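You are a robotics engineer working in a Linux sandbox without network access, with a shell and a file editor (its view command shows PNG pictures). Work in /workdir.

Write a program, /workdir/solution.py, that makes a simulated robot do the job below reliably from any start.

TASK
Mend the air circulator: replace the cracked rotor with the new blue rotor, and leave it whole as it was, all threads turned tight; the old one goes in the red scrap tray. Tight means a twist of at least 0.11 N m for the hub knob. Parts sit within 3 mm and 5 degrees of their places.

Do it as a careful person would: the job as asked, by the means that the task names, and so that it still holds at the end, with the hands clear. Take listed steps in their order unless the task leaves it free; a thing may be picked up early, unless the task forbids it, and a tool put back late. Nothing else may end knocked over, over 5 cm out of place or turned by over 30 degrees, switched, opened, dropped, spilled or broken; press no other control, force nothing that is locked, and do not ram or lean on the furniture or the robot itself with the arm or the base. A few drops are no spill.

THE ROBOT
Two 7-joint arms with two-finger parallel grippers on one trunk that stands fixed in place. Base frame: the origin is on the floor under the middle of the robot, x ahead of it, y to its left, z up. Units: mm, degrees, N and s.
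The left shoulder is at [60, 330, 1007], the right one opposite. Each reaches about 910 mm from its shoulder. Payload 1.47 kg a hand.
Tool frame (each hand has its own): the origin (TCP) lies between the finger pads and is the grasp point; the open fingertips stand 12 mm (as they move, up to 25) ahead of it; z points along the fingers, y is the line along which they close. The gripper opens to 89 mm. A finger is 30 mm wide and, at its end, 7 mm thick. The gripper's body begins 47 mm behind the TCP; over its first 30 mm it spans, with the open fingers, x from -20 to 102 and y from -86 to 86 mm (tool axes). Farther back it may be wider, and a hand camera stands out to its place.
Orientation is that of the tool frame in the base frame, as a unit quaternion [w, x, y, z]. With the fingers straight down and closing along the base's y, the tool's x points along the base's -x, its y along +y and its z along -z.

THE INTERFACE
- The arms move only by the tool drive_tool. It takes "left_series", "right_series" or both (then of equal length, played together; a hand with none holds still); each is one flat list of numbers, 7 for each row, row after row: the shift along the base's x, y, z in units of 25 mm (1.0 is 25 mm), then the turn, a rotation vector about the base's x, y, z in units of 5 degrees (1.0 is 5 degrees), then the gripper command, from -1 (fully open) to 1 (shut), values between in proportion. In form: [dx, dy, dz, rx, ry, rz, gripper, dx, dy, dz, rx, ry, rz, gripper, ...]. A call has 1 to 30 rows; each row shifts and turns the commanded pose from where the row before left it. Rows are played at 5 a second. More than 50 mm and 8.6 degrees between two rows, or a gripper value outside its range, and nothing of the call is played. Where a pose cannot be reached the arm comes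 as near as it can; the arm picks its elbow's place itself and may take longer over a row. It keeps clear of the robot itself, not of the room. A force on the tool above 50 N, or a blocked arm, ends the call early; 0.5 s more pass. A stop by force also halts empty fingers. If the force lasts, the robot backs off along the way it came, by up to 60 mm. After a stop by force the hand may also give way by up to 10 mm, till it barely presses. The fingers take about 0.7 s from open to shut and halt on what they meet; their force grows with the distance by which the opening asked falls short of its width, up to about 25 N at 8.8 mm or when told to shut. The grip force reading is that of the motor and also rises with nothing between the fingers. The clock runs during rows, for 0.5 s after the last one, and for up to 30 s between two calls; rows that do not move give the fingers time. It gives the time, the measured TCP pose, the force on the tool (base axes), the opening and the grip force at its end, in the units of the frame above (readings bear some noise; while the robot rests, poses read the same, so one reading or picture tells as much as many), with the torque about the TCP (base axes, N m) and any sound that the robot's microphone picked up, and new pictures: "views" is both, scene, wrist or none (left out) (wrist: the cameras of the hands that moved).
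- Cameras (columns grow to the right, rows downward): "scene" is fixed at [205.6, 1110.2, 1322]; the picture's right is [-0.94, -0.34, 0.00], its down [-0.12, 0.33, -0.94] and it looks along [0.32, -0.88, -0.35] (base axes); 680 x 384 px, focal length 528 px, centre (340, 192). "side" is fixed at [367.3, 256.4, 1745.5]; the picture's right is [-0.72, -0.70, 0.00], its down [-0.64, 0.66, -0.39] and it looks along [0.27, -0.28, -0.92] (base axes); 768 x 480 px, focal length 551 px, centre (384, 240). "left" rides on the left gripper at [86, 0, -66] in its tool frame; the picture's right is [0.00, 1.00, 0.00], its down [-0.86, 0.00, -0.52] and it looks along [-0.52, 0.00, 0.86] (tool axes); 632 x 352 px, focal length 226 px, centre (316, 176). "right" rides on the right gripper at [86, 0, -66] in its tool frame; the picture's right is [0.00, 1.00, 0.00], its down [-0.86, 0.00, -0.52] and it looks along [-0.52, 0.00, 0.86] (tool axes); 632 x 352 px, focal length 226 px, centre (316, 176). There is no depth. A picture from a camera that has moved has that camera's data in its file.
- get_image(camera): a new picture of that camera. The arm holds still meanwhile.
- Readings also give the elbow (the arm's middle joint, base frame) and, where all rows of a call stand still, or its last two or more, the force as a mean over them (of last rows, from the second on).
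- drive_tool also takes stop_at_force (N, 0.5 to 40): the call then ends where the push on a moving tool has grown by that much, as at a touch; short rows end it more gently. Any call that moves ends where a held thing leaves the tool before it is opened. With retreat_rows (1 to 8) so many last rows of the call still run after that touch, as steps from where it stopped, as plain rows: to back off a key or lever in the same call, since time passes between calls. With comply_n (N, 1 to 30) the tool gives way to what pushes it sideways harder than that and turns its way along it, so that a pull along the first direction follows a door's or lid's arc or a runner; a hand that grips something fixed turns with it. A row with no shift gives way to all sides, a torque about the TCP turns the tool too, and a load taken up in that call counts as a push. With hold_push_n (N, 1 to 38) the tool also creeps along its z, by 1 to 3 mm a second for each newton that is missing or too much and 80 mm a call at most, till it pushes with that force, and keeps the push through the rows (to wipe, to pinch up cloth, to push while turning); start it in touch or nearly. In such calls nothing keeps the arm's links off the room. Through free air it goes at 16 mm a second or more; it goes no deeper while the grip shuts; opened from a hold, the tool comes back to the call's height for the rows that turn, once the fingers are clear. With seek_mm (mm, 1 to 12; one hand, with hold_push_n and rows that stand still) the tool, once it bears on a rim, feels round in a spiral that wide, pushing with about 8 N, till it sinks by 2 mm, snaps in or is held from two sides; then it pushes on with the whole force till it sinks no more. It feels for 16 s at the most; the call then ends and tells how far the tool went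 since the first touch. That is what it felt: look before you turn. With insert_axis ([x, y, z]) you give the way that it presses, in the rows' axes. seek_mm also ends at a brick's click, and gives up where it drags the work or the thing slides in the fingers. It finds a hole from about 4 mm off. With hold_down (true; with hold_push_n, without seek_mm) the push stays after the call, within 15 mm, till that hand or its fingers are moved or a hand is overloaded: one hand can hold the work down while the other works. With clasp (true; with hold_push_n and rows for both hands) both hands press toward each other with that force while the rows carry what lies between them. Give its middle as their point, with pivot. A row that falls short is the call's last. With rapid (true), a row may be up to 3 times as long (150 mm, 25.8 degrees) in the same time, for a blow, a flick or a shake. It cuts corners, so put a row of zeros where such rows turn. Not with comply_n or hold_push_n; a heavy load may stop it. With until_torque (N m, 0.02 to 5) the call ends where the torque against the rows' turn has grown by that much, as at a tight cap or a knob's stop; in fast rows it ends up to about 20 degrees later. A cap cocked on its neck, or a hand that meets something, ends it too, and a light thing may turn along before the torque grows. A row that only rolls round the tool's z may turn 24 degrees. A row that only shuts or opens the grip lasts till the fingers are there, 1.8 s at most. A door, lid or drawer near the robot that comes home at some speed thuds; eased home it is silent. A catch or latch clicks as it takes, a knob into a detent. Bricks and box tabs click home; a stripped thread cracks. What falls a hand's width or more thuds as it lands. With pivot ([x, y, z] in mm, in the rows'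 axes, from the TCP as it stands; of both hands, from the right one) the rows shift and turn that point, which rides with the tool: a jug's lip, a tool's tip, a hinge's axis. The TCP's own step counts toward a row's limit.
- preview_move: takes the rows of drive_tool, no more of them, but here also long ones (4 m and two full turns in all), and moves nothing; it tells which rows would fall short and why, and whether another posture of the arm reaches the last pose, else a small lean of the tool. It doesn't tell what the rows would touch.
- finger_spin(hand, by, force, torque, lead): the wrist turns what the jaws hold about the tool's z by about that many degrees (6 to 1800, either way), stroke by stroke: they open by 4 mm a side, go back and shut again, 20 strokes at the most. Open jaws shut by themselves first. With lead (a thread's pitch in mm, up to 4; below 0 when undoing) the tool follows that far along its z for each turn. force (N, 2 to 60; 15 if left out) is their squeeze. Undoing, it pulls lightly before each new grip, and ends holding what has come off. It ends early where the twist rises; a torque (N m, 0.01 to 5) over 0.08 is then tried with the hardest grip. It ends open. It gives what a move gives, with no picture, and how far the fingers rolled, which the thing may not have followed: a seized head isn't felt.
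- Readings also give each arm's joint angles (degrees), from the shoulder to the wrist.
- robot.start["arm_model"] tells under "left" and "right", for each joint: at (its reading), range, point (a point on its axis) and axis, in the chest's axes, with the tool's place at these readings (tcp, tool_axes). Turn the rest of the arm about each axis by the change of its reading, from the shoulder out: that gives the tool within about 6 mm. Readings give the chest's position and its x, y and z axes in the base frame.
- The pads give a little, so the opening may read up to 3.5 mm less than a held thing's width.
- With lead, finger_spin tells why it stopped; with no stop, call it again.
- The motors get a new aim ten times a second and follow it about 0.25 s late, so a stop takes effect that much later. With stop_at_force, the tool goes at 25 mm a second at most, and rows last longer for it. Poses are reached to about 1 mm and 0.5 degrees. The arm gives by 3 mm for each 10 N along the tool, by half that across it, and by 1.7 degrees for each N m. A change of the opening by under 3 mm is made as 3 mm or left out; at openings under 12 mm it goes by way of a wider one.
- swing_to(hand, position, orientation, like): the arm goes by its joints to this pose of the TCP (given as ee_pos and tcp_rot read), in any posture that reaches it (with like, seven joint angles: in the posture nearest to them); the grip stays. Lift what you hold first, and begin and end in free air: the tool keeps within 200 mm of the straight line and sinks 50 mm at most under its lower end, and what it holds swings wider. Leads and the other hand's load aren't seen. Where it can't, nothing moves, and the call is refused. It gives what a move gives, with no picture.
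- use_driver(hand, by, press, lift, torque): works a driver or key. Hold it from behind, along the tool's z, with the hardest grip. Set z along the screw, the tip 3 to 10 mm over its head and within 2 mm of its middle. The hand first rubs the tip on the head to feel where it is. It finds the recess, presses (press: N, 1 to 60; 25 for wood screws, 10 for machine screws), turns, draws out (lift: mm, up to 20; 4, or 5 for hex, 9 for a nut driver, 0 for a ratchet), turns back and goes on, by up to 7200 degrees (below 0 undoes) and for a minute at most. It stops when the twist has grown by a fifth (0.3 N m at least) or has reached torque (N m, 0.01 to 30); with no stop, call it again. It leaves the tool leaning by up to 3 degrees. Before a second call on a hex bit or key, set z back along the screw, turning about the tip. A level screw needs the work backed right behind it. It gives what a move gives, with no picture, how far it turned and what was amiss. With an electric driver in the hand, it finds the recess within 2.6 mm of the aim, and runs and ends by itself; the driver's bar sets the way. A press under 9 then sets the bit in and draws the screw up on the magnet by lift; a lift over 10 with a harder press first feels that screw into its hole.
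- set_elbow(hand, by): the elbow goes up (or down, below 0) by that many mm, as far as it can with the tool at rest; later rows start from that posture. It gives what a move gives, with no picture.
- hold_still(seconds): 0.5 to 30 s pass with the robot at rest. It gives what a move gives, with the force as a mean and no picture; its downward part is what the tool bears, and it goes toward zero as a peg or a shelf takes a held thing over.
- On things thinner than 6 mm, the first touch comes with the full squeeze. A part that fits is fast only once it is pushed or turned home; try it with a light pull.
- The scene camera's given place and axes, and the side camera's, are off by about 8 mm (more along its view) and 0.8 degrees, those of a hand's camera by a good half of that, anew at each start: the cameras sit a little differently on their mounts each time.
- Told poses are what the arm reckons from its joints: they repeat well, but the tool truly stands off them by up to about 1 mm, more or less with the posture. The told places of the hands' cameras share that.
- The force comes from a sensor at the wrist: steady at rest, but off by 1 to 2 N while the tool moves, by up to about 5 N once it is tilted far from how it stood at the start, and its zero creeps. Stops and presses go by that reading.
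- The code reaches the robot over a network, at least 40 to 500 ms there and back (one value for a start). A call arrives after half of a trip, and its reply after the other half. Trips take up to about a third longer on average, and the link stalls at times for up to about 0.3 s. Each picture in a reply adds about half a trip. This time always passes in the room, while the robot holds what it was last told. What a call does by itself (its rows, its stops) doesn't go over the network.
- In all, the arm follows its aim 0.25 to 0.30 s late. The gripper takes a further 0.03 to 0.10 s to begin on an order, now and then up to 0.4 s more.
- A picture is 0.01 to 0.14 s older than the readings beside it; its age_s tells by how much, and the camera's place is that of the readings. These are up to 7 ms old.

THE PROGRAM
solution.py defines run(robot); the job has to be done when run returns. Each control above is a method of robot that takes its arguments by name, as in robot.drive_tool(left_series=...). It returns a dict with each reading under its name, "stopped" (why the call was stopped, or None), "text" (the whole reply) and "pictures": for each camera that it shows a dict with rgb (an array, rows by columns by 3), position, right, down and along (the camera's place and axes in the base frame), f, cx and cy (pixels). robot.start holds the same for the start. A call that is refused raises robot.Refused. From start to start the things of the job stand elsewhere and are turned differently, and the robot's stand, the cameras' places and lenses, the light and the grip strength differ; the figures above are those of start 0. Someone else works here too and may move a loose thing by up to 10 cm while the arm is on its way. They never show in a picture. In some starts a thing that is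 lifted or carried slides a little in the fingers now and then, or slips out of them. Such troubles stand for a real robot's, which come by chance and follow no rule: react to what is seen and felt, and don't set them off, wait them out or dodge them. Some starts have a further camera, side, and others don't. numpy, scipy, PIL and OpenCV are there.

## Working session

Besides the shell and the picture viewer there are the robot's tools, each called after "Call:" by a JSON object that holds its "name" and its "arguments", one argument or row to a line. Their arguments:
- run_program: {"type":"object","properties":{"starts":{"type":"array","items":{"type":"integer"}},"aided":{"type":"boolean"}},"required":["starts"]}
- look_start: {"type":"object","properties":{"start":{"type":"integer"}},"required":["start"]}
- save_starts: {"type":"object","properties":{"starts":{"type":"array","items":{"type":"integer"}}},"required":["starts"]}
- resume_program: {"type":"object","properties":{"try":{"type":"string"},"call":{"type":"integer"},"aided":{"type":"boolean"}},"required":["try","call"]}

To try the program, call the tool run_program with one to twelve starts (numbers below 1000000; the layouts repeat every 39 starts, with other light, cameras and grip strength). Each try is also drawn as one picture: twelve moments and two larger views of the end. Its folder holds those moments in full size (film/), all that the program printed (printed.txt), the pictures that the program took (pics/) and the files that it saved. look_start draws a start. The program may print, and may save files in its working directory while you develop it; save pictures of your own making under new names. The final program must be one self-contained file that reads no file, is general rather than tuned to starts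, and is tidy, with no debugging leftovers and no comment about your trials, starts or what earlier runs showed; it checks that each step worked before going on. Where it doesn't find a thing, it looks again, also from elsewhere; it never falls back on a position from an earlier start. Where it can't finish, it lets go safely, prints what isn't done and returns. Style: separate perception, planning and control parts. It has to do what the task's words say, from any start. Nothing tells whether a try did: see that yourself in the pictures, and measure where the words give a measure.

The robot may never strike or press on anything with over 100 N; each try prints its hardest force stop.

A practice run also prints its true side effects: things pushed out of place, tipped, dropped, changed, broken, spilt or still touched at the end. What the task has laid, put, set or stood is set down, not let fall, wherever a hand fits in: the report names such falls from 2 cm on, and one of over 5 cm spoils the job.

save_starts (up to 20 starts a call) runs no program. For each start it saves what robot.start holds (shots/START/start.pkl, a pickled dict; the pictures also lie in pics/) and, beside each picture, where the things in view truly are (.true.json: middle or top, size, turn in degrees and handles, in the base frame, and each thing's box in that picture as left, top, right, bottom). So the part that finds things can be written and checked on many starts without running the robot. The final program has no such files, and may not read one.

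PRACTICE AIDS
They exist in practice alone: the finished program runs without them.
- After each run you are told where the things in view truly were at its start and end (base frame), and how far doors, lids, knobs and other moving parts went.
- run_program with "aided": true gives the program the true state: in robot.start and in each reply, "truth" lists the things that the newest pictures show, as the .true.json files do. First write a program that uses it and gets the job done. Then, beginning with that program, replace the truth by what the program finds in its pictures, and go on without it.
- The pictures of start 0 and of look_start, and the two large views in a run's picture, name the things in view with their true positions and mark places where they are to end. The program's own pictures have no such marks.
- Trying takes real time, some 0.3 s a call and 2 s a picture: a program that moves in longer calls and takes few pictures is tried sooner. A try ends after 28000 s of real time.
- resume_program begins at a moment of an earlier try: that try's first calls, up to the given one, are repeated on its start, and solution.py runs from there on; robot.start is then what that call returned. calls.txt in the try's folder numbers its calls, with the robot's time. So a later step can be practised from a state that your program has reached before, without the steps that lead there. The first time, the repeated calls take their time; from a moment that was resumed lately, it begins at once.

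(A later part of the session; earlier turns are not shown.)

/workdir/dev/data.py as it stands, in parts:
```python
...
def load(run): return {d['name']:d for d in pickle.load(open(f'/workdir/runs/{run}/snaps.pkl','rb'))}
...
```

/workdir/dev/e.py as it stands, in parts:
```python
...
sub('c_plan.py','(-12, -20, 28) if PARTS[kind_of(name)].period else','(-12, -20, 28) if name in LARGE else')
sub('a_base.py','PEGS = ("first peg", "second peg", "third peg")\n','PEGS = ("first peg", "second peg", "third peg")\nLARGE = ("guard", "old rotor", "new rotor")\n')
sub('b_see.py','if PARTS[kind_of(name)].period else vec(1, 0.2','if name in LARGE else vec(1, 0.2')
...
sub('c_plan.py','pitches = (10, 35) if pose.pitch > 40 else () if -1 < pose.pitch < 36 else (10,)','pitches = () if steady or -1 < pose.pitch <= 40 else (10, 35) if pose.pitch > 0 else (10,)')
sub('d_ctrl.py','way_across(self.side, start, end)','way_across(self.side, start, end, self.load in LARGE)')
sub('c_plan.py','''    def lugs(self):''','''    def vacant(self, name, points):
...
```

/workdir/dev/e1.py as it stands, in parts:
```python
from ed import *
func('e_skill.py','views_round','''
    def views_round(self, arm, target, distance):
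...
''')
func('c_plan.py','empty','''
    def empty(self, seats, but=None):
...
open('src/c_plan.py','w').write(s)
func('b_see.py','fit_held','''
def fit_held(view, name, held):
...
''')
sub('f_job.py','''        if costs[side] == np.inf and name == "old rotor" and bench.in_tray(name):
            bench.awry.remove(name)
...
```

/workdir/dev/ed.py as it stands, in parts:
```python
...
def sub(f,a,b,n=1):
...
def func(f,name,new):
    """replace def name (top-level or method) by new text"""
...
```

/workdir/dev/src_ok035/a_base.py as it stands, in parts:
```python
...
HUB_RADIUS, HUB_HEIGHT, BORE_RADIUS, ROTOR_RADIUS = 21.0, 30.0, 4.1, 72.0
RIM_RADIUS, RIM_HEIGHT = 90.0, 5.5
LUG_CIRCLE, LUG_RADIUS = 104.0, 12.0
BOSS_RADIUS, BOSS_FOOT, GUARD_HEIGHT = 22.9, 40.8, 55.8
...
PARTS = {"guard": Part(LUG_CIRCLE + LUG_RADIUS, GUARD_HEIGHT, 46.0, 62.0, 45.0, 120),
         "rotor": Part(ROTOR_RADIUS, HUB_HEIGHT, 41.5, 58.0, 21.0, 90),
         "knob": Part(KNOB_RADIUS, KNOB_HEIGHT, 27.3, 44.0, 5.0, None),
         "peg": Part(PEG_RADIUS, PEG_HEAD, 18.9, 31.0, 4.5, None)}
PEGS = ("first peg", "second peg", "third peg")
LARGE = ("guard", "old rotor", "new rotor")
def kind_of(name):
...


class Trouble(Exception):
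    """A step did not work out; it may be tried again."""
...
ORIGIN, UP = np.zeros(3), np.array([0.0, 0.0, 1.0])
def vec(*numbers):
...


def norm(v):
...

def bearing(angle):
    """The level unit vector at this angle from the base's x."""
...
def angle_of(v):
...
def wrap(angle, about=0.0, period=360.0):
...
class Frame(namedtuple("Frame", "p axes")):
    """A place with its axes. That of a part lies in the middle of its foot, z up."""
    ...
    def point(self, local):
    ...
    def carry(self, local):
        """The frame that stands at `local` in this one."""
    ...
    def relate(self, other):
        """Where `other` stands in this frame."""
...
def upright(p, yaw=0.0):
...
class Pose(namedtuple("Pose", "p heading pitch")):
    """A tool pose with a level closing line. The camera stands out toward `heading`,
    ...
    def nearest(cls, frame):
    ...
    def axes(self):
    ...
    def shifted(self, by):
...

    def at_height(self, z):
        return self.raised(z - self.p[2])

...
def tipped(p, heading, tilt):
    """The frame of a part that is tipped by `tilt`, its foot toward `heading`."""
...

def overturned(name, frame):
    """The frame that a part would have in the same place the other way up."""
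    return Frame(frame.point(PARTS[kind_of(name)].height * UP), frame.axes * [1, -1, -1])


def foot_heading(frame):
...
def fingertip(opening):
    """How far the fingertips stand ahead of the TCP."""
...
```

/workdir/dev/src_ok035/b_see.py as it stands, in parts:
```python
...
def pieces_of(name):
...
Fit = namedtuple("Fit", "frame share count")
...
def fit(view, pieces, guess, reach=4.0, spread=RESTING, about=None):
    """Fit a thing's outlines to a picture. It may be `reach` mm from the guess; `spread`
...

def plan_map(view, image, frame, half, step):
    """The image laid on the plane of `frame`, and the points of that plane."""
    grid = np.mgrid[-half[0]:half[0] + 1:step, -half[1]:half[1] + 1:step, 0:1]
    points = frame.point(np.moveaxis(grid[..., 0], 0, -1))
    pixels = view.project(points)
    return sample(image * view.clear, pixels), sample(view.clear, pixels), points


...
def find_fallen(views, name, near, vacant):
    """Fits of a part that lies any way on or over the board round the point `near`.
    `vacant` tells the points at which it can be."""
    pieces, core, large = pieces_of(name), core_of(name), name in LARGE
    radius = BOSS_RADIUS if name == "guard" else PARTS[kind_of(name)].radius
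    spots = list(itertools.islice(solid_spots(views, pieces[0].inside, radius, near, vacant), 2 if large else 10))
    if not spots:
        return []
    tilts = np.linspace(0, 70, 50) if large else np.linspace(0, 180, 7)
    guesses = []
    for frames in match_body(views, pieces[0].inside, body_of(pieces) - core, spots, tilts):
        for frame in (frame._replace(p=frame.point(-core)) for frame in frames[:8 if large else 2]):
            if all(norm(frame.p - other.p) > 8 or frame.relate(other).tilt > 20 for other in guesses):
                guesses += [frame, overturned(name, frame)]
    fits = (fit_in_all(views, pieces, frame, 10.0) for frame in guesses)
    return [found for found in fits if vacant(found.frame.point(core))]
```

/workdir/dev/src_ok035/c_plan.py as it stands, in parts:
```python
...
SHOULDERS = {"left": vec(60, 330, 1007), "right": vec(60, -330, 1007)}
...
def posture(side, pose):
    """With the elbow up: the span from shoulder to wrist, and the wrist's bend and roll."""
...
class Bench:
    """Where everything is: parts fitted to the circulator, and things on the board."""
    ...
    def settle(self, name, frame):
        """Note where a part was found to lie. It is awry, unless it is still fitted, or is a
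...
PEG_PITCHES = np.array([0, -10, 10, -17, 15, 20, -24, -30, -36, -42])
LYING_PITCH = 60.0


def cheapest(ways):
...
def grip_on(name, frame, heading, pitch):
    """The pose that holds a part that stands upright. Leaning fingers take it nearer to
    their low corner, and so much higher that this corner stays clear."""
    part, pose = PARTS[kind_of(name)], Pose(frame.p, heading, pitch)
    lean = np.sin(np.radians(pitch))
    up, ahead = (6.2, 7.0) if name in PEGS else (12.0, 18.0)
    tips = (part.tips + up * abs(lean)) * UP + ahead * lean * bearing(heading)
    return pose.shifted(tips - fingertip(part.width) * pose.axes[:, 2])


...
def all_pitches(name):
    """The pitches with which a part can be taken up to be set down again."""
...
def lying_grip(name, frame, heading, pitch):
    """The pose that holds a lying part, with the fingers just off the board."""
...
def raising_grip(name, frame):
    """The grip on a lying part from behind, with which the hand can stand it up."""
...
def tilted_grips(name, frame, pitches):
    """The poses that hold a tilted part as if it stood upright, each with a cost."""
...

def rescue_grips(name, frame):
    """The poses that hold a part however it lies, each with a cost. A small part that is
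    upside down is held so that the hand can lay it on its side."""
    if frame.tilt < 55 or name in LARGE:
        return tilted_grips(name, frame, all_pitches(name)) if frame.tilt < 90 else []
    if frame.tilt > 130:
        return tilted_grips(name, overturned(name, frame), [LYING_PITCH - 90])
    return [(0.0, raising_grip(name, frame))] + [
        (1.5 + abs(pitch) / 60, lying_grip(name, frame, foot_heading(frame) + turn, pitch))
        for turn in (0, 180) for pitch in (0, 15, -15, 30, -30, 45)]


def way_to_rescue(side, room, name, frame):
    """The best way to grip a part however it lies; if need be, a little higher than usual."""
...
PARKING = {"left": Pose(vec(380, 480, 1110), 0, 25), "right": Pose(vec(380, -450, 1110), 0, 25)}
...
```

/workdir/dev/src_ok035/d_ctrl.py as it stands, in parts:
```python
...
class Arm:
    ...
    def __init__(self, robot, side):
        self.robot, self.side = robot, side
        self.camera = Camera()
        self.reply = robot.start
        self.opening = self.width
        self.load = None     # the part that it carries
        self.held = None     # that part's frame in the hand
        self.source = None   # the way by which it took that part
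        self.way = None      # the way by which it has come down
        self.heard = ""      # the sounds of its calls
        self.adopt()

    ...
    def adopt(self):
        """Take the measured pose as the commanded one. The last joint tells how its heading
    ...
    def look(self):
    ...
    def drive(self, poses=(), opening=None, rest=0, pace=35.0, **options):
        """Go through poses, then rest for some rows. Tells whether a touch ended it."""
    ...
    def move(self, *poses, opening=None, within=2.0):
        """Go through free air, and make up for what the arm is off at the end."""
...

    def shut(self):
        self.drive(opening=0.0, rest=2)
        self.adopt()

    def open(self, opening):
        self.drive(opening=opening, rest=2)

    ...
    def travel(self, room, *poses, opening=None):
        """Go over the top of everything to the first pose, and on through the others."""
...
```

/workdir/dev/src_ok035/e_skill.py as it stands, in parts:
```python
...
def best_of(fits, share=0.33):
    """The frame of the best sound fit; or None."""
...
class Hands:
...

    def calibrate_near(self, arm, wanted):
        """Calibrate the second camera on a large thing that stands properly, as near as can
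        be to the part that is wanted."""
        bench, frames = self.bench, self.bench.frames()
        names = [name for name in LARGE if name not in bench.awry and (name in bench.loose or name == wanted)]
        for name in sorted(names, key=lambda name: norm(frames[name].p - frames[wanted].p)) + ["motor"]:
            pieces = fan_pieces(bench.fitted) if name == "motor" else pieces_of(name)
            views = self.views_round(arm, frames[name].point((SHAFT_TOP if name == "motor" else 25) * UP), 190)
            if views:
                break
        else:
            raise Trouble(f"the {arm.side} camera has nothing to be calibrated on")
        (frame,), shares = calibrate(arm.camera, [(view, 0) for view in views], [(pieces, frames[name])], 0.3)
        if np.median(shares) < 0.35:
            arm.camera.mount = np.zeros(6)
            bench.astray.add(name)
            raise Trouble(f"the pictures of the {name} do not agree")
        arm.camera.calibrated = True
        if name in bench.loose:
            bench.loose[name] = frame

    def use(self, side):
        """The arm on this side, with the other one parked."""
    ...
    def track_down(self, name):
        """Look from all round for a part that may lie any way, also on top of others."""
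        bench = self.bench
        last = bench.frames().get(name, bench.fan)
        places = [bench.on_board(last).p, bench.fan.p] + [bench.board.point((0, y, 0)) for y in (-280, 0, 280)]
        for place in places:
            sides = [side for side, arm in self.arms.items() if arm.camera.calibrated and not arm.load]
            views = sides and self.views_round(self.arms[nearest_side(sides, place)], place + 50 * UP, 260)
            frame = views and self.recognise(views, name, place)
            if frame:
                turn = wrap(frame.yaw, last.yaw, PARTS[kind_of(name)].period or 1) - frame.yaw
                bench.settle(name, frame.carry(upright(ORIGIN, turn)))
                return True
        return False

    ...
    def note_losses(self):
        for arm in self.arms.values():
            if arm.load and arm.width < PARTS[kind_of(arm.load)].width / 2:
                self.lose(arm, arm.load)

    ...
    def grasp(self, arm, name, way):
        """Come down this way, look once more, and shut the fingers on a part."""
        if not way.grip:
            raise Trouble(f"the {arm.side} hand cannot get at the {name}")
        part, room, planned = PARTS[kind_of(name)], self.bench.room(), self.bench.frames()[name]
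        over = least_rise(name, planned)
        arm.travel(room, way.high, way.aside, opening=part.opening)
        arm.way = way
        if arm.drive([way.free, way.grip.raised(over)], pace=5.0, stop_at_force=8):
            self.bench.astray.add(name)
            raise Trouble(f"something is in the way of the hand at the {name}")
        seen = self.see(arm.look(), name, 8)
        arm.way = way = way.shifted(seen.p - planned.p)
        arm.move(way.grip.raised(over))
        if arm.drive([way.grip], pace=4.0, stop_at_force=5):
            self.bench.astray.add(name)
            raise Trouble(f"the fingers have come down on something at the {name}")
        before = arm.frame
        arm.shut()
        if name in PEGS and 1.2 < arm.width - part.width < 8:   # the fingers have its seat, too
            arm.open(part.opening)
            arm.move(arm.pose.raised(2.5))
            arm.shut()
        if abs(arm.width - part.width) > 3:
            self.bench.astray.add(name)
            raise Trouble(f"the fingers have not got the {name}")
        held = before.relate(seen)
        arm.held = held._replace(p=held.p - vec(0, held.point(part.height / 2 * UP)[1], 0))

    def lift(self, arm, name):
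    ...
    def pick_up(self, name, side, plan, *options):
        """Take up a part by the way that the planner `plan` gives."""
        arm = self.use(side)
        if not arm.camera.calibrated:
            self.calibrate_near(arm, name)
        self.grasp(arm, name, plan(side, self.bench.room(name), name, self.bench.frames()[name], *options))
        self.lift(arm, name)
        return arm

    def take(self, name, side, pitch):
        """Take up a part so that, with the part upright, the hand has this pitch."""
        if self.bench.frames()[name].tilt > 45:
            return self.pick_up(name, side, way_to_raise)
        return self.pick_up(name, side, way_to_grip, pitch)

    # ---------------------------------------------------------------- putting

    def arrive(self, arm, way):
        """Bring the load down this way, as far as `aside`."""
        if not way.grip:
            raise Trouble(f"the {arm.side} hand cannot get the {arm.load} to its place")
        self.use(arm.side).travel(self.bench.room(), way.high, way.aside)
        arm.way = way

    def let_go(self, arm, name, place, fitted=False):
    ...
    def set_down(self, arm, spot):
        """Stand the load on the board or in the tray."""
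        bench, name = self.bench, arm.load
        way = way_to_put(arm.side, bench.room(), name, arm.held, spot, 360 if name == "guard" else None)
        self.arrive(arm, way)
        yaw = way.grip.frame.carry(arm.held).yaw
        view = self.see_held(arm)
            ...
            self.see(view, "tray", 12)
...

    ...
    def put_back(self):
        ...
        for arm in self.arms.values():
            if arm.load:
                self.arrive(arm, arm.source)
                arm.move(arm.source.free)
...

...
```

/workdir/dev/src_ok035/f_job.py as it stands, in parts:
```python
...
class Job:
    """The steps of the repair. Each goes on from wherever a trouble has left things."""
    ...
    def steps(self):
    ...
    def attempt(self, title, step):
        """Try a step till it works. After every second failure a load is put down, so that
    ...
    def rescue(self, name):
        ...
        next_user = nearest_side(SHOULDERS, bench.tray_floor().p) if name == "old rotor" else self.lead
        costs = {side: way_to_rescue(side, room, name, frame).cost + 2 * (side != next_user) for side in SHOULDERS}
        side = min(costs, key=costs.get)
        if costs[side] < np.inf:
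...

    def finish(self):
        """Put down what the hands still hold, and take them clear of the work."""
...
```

View /workdir/dev/m1.png

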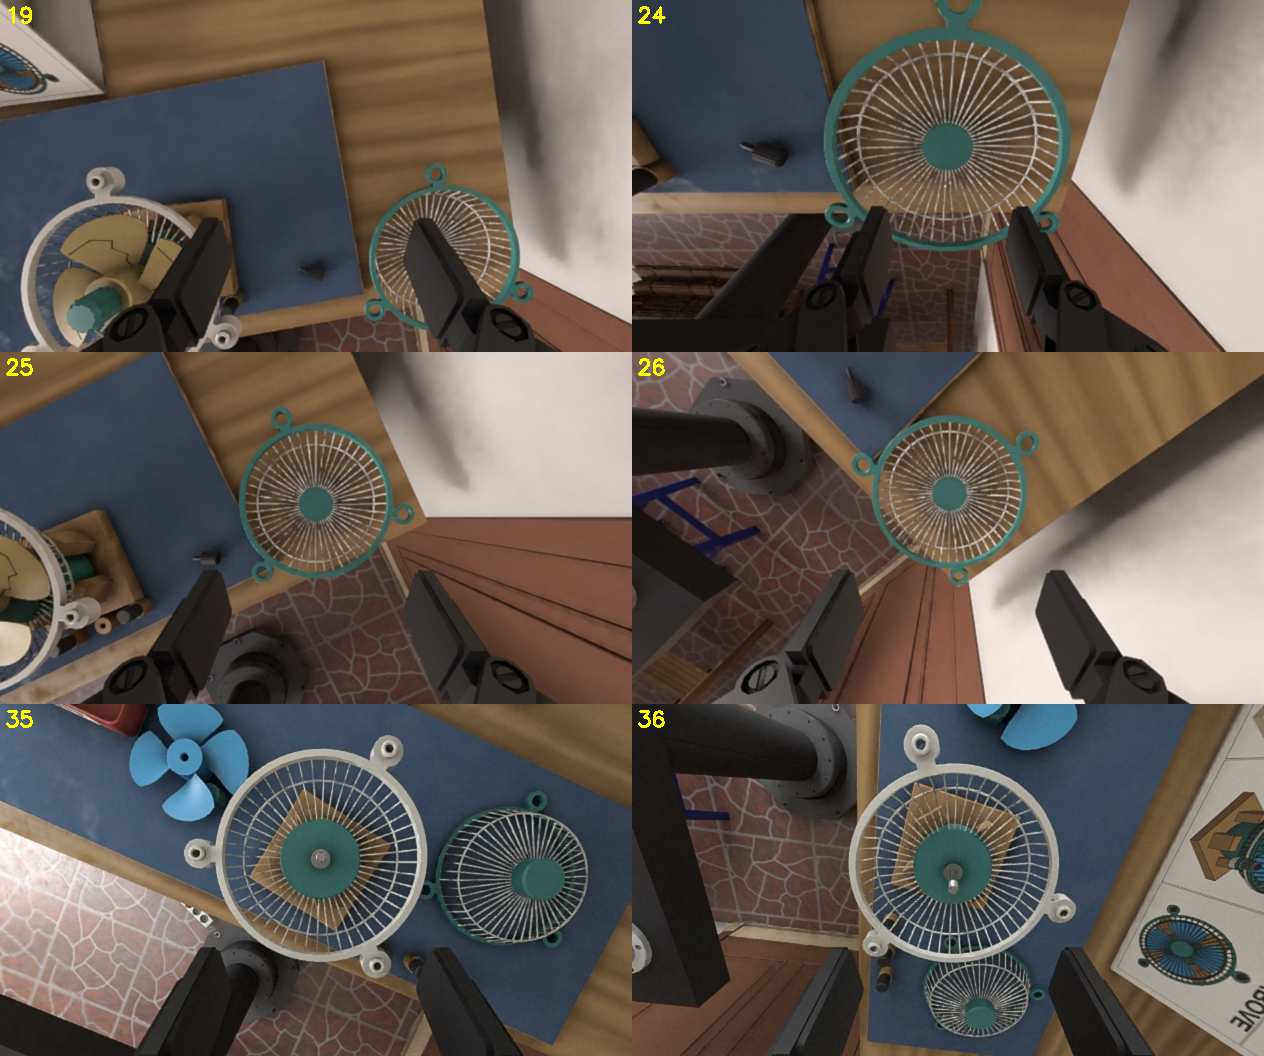

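```bash
cd /workdir/dev; export OMP_NUM_THREADS=1 OPENBLAS_NUM_THREADS=1; cat > e2.py <<'EOF'
from ed import *
sub('a_base.py','RIM_RADIUS, RIM_HEIGHT = 90.0, 5.5','RIM_RADIUS, RIM_WIDTH, RIM_HEIGHT = 90.0, 8.5, 5.5')
func('a_base.py','overturned','''
def overturned(frame, height):
    """The frame that a piece of this height would have in the same place the other way up."""
    return Frame(frame.point(height * UP), frame.axes * [1, -1, -1])


def recounted(name, frame, yaw):
    """The frame of a part that looks just the same, with its turn counted nearest to `yaw`."""
    return frame.carry(upright(ORIGIN, wrap(frame.yaw, yaw, PARTS[kind_of(name)].period or 1) - frame.yaw))
''')
sub('b_see.py','''    radius = BOSS_RADIUS if name == "guard" else PARTS[kind_of(name)].radius
''','''    radius, height = (BOSS_RADIUS, RIM_HEIGHT) if name == "guard" else PARTS[kind_of(name)][:2]
''')
sub('b_see.py','guesses += [frame, overturned(name, frame)]','guesses += [frame, overturned(frame, height)]')
func('c_plan.py','rescue_grips','''
def underside_grips(name, frame):
    """The poses that hold a large part that is upside down, each with a cost: the guard by
    its rim between the lugs, a rotor by the end of its hub where the blades leave room."""
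    if name == "guard":
        width = RIM_WIDTH
        tips = [Pose((RIM_RADIUS - width / 2) * bearing(angle) - 12 * UP, angle + turn, pitch)
                for angle in range(0, 360, 10) if 25 < angle % 120 < 95
                for turn in (90, -90) for pitch in (0, 15)]
    else:
        width = PARTS["rotor"].width
        tips = [Pose(-6.5 * UP, heading, 0) for heading in range(-22, 338, 90)]
    holds = (overturned(frame, 0).carry(tip.shifted(-fingertip(width) * tip.axes[:, 2]).frame) for tip in tips)
    return [(10 * abs(hold.axes[2, 1]), Pose.nearest(hold)) for hold in holds if abs(hold.axes[2, 1]) < 0.18]


def rescue_grips(name, frame):
    """The poses that hold a part however it lies, each with a cost. A small part that is
    upside down is held so that the hand can lay it on its side."""
    if name in LARGE and frame.tilt > 90:
        return underside_grips(name, frame)
    if name in LARGE or frame.tilt < 55:
        return tilted_grips(name, frame, all_pitches(name))
    if frame.tilt > 130:
        return tilted_grips(name, overturned(frame, PARTS[kind_of(name)].height), [LYING_PITCH - 90])
    return [(0.0, raising_grip(name, frame))] + [
        (1.5 + abs(pitch) / 60, lying_grip(name, frame, foot_heading(frame) + turn, pitch))
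        for turn in (0, 180) for pitch in (0, 15, -15, 30, -30, 45)]


def showing_pose(side, held):
    """The pose in which a hand shows the other one the top of a part that it holds upside down."""
    axis = held.axes[:, 2]
    pose = Pose(ORIGIN, 90.0 if side == "right" else -90.0, 90 - angle_of([axis[2], axis[0]]))
    return pose._replace(p=MEETING - pose.axes @ held.p)


def facing_grip(name, frame):
    """The grip on the top of a part that the other hand shows."""
    base = tipped(frame.p, foot_heading(frame), frame.tilt)
    return Pose.nearest(base.carry(grip_on(name, upright(ORIGIN), 0, 0).frame))
''')
sub('c_plan.py','''LYING_PITCH = 60.0
''','''LYING_PITCH = 60.0
MEETING = vec(430, 0, 1050)   # where one hand passes a part to the other
''')
sub('a_base.py','''    def at_height(self, z):''','''    def backed(self, by):
        return self.shifted(-by * self.axes[:, 2])

    def at_height(self, z):''')
sub('c_plan.py','tip.shifted(-fingertip(width) * tip.axes[:, 2]).frame','tip.backed(fingertip(width)).frame')
sub('c_plan.py','return pose.shifted(tips - fingertip(part.width) * pose.axes[:, 2])','return pose.shifted(tips).backed(fingertip(part.width))',2)
sub('d_ctrl.py','''        self.held = None     # that part's frame in the hand
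''','''        self.held = None     # that part's frame in the hand
        self.span = 0.0      # the opening on that part
''')
func('d_ctrl.py','shut','''
    def shut(self):
        self.drive(opening=0.0, rest=2)
        self.adopt()
        self.span = self.width
''')
sub('e_skill.py','if arm.load and arm.width < PARTS[kind_of(arm.load)].width / 2:','if arm.load and arm.width < arm.span / 2:')
sub('e_skill.py','''        if abs(arm.width - part.width) > 3:
            self.bench.astray.add(name)
            raise Trouble(f"the fingers have not got the {name}")
        held = before.relate(seen)
        arm.held = held._replace(p=held.p - vec(0, held.point(part.height / 2 * UP)[1], 0))
''','''        by_rim = name == "guard" and seen.tilt > 90
        if abs(arm.width - (RIM_WIDTH if by_rim else part.width)) > 3:
            self.bench.astray.add(name)
            raise Trouble(f"the fingers have not got the {name}")
        held = before.relate(seen)
        off_middle = 0.0 if by_rim else held.point(part.height / 2 * UP)[1]
        arm.held = held._replace(p=held.p - vec(0, off_middle, 0))
''')
sub('e_skill.py','''                turn = wrap(frame.yaw, last.yaw, PARTS[kind_of(name)].period or 1) - frame.yaw
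                bench.settle(name, frame.carry(upright(ORIGIN, turn)))
''','''                bench.settle(name, recounted(name, frame, last.yaw))
''')
sub('e_skill.py','''    def calibrate_near(self, arm, wanted):
        """Calibrate the second camera on a large thing that stands properly, as near as can
        be to the part that is wanted."""
        bench, frames = self.bench, self.bench.frames()
        names = [name for name in LARGE if name not in bench.awry and (name in bench.loose or name == wanted)]
        for name in sorted(names, key=lambda name: norm(frames[name].p - frames[wanted].p)) + ["motor"]:
''','''    def calibrate_near(self, arm, point):
        """Calibrate the second camera, once, on a large thing that stands properly and in the
        open, as near as can be to this point."""
        if arm.camera.calibrated:
            return
        bench, frames = self.bench, self.bench.frames()
        in_the_open = bench.loose if "guard" in bench.fitted else frames
        names = [name for name in LARGE if name in in_the_open and name not in bench.awry]
        for name in sorted(names, key=lambda name: norm(frames[name].p - point)) + ["motor"]:
''')
sub('e_skill.py','''        if not arm.camera.calibrated:
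            self.calibrate_near(arm, name)
''','''        self.calibrate_near(arm, self.bench.frames()[name].p)
''')
sub('e_skill.py','''    # ---------------------------------------------------------------- putting
''','''    def turn_over(self, giver):
        """Pass a large part that is held upside down to the other hand, which takes it by its
        top. Gives that arm."""
        name, part = giver.load, PARTS[kind_of(giver.load)]
        taker, = (arm for arm in self.arms.values() if arm is not giver)
        self.calibrate_near(taker, PARKING[taker.side].p)
        room, showing = self.bench.room(), showing_pose(giver.side, giver.held)
        self.use(giver.side).travel(room, showing._replace(pitch=10), showing)
        frame = giver.frame.carry(giver.held)
        taker.travel(room, facing_grip(name, frame).backed(200), opening=part.opening)
        try:
            for back, reach in ((90, 25), (60, 12), (25, 5)):
                taker.move(facing_grip(name, frame).backed(back))
                frame = best_of([fit_shown(taker.look(), name, frame, reach)])
                if not frame:
                    raise Trouble(f"the {name} does not show in the {giver.side} hand")
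            taker.move(facing_grip(name, frame).backed(20))
            if not taker.drive([facing_grip(name, frame)], pace=4.0, stop_at_force=4):
                taker.shut()
            if abs(taker.width - part.width) > 3:
                raise Trouble(f"the {taker.side} hand has not got the {name}")
            taker.load, taker.held, taker.source, giver.load = name, taker.frame.relate(frame), None, None
        finally:
            empty = taker if giver.load else giver
            empty.open(part.opening)
            empty.move(empty.pose.backed(200))
        self.use(taker.side).move(taker.pose._replace(pitch=0))
        taker.held = taker.frame.relate(recounted(name, taker.frame.carry(taker.held), self.bench.fan.yaw))
        return taker

    # ---------------------------------------------------------------- putting
''')
sub('e_skill.py','''            if arm.load:
                self.arrive(arm, arm.source)''','''            if arm.load and arm.source:
                self.arrive(arm, arm.source)''')
sub('b_see.py','''def plan_map(''','''def fit_shown(view, name, guess, reach):
    """Fit a part that hangs in the other hand, and may have sagged there."""
    found = Fit(guess, 0.0, 0)
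    for _ in range(3):
        found = max(found, fit(view, pieces_of(name), found.frame, reach, reach), key=weight)
    return found


def plan_map(''')
sub('f_job.py','''        bench, name = self.bench, arm.load
        if name in PEGS or not -40''','''        bench, name = self.bench, arm.load
        if name in LARGE and arm.held.tilt < 90:   # its top points along the fingers
            arm = self.hands.turn_over(arm)
        if name in PEGS or not -40''')
sub('f_job.py','''        costs = {side: way_to_rescue(side, room, name, frame).cost + 2 * (side != next_user) for side in SHOULDERS}
''','''        passed_on = name in LARGE and frame.tilt > 90
        costs = {side: way_to_rescue(side, room, name, frame).cost + 2 * ((side == next_user) == passed_on)
                 for side in SHOULDERS}
''')
EOF
python e2.py; timeout 500 python t21.py 033_start210,032 1 guard; cat > mkres.py <<'EOF'
# usage: mkres.py run nth step : writes dev/res.py, which goes on from the nth recorded search of that run
from sh import *
run,nth,step=sys.argv[1],int(sys.argv[2]),int(sys.argv[3])
S=pickle.load(open(f'/workdir/runs/{run}/snaps.pkl','rb'))
i=[k for k,d in enumerate(S) if 'fallen' in d][nth]; r=S[i]['fallen']
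cams={d['side']:(d['mount'].tolist(),d['cast'].tolist()) for d in S[:i+1]}
board=[f[2] for d in S for f in d['fits'] if f[0]=='board'][-1]
fr={k:(np.round(f[0],2).tolist(),np.round(f[1],5).tolist()) for k,f in r['frames'].items()}
open('/workdir/dev/res.py','w').write(f'''

def _run(robot):
    job=Job(robot); _ST['job']=job; job.lead='right'; job.kept={{'guard':None}}
    fr={{k:Frame(np.array(p),np.array(a)) for k,(p,a) in {fr!r}.items()}}
    fan=fr.pop('motor'); b=Bench(None,fan); b.board=upright(vec(*{board[0][:2].tolist()},fan.p[2]),{Frame(*board).yaw}); b.fitted={{}}; job.hands.bench=b
    name={r['name']!r}
    for k,f in fr.items():
        if k!=name and f.p[2]>fan.p[2]+80: b.fitted[k]=fan.relate(f)
        else: b.loose[k]=f
    b.astray.add(name); b.awry.add(name)
    for s,(m,c) in {cams!r}.items():
        cam=job.hands.arms[s].camera; cam.mount=np.array(m); cam.cast=np.array(c); cam.calibrated=bool(cam.mount.any())
    for s,arm in job.hands.arms.items(): arm.opening=arm.width
    for st in job.steps()[{step}:{int(sys.argv[4])}]:
        if not job.attempt(*st): break
    job.finish()
''')
t=S[i]['t']; L=[l.split() for l in open(f'/workdir/runs/{run}/calls.txt')]
print(r['name'],'call',[l[0] for l in L if len(l)>3 and l[0].isdigit() and float(l[1])<t+.05 and l[3]=='drive_tool'][-1])
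EOF
python mkres.py 033_start210 0 2 3; python - <<'EOF'
from data import *
for side,h in(('right',90),('left',-90)):
    for x in(343,430,517):
        for back in (0,200):
            print(side,x,back,[np.round(posture(side,Pose(MEETING*[0,1,1]+[x,0,0],h,90).backed(back+20)._replace(pitch=p))).tolist() for p in(0,10,45,90,105)])
EOF
```

```text
tart210 19 guard n5 11s true [(192, 758.0, 180)]:  OK 0.76/547 t180; OK 0.77/536 t180; OK 0.76/527 t180;
start71 39 guard n5 8s true [(66, 770.0, 180)]:  OK 0.80/797 t179; x 0.67/711 t1; x 0.14/107 t61;
start72 15 guard n5 8s true [(63, 826.0, 57)]:  OK 0.43/451 t57; OK 0.43/445 t57; OK 0.35/319 t57;
start73 19 guard n5 5s true [(66, 777.0, 5)]:  OK 0.54/478 t4; x 0.45/379 t175;
start78 31 guard n5 5s true [(16, 770.0, 0)]:  OK 0.65/554 t0; x 0.55/445 t180;
first peg call 73
right 343 0 [[450.0, 76.0, -42.0], [419.0, 68.0, -49.0], [325.0, 51.0, -85.0], [259.0, 80.0, -137.0], [254.0, 97.0, -150.0]]
right 343 200 [[369.0, 80.0, -69.0], [356.0, 78.0, -78.0], [321.0, 86.0, -111.0], [290.0, 110.0, -141.0], [287.0, 119.0, -149.0]]
right 430 0 [[500.0, 77.0, -50.0], [472.0, 69.0, -56.0], [392.0, 55.0, -92.0], [339.0, 82.0, -137.0], [336.0, 98.0, -147.0]]
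right 430 200 [[425.0, 77.0, -73.0], [413.0, 74.0, -82.0], [385.0, 80.0, -111.0], [362.0, 106.0, -138.0], [359.0, 116.0, -145.0]]
right 517 0 [[558.0, 81.0, -56.0], [533.0, 72.0, -62.0], [463.0, 59.0, -94.0], [419.0, 84.0, -134.0], [416.0, 97.0, -142.0]]
right 517 200 [[489.0, 77.0, -76.0], [480.0, 74.0, -84.0], [455.0, 79.0, -111.0], [436.0, 104.0, -134.0], [434.0, 114.0, -140.0]]
left 343 0 [[450.0, 76.0, 42.0], [419.0, 68.0, 49.0], [325.0, 51.0, 85.0], [259.0, 80.0, 137.0], [254.0, 97.0, 150.0]]
left 343 200 [[369.0, 80.0, 69.0], [356.0, 78.0, 78.0], [321.0, 86.0, 111.0], [290.0, 110.0, 141.0], [287.0, 119.0, 149.0]]
left 430 0 [[500.0, 77.0, 50.0], [472.0, 69.0, 56.0], [392.0, 55.0, 92.0], [339.0, 82.0, 137.0], [336.0, 98.0, 147.0]]
left 430 200 [[425.0, 77.0, 73.0], [413.0, 74.0, 82.0], [385.0, 80.0, 111.0], [362.0, 106.0, 138.0], [359.0, 116.0, 145.0]]
left 517 0 [[558.0, 81.0, 56.0], [533.0, 72.0, 62.0], [463.0, 59.0, 94.0], [419.0, 84.0, 134.0], [416.0, 97.0, 142.0]]
left 517 200 [[489.0, 77.0, 76.0], [480.0, 74.0, 84.0], [455.0, 79.0, 111.0], [436.0, 104.0, 134.0], [434.0, 114.0, 140.0]]
```

```bash
cd /workdir; ls; wc -l dev/src/*.py; diff -rq dev/src dev/src_ok035; cat dev/build.sh
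```

```text
dev
pics
runs
shots
solution.py
start0
   231 dev/src/a_base.py
   546 dev/src/b_see.py
   638 dev/src/c_plan.py
   172 dev/src/d_ctrl.py
   490 dev/src/e_skill.py
   403 dev/src/f_job.py
  2480 total
Files dev/src/a_base.py and dev/src_ok035/a_base.py differ
Files dev/src/b_see.py and dev/src_ok035/b_see.py differ
Files dev/src/c_plan.py and dev/src_ok035/c_plan.py differ
Files dev/src/d_ctrl.py and dev/src_ok035/d_ctrl.py differ
Files dev/src/e_skill.py and dev/src_ok035/e_skill.py differ
Files dev/src/f_job.py and dev/src_ok035/f_job.py differ
cd /workdir; cat dev/src/[a-z]_*.py "$@" > solution.py
```

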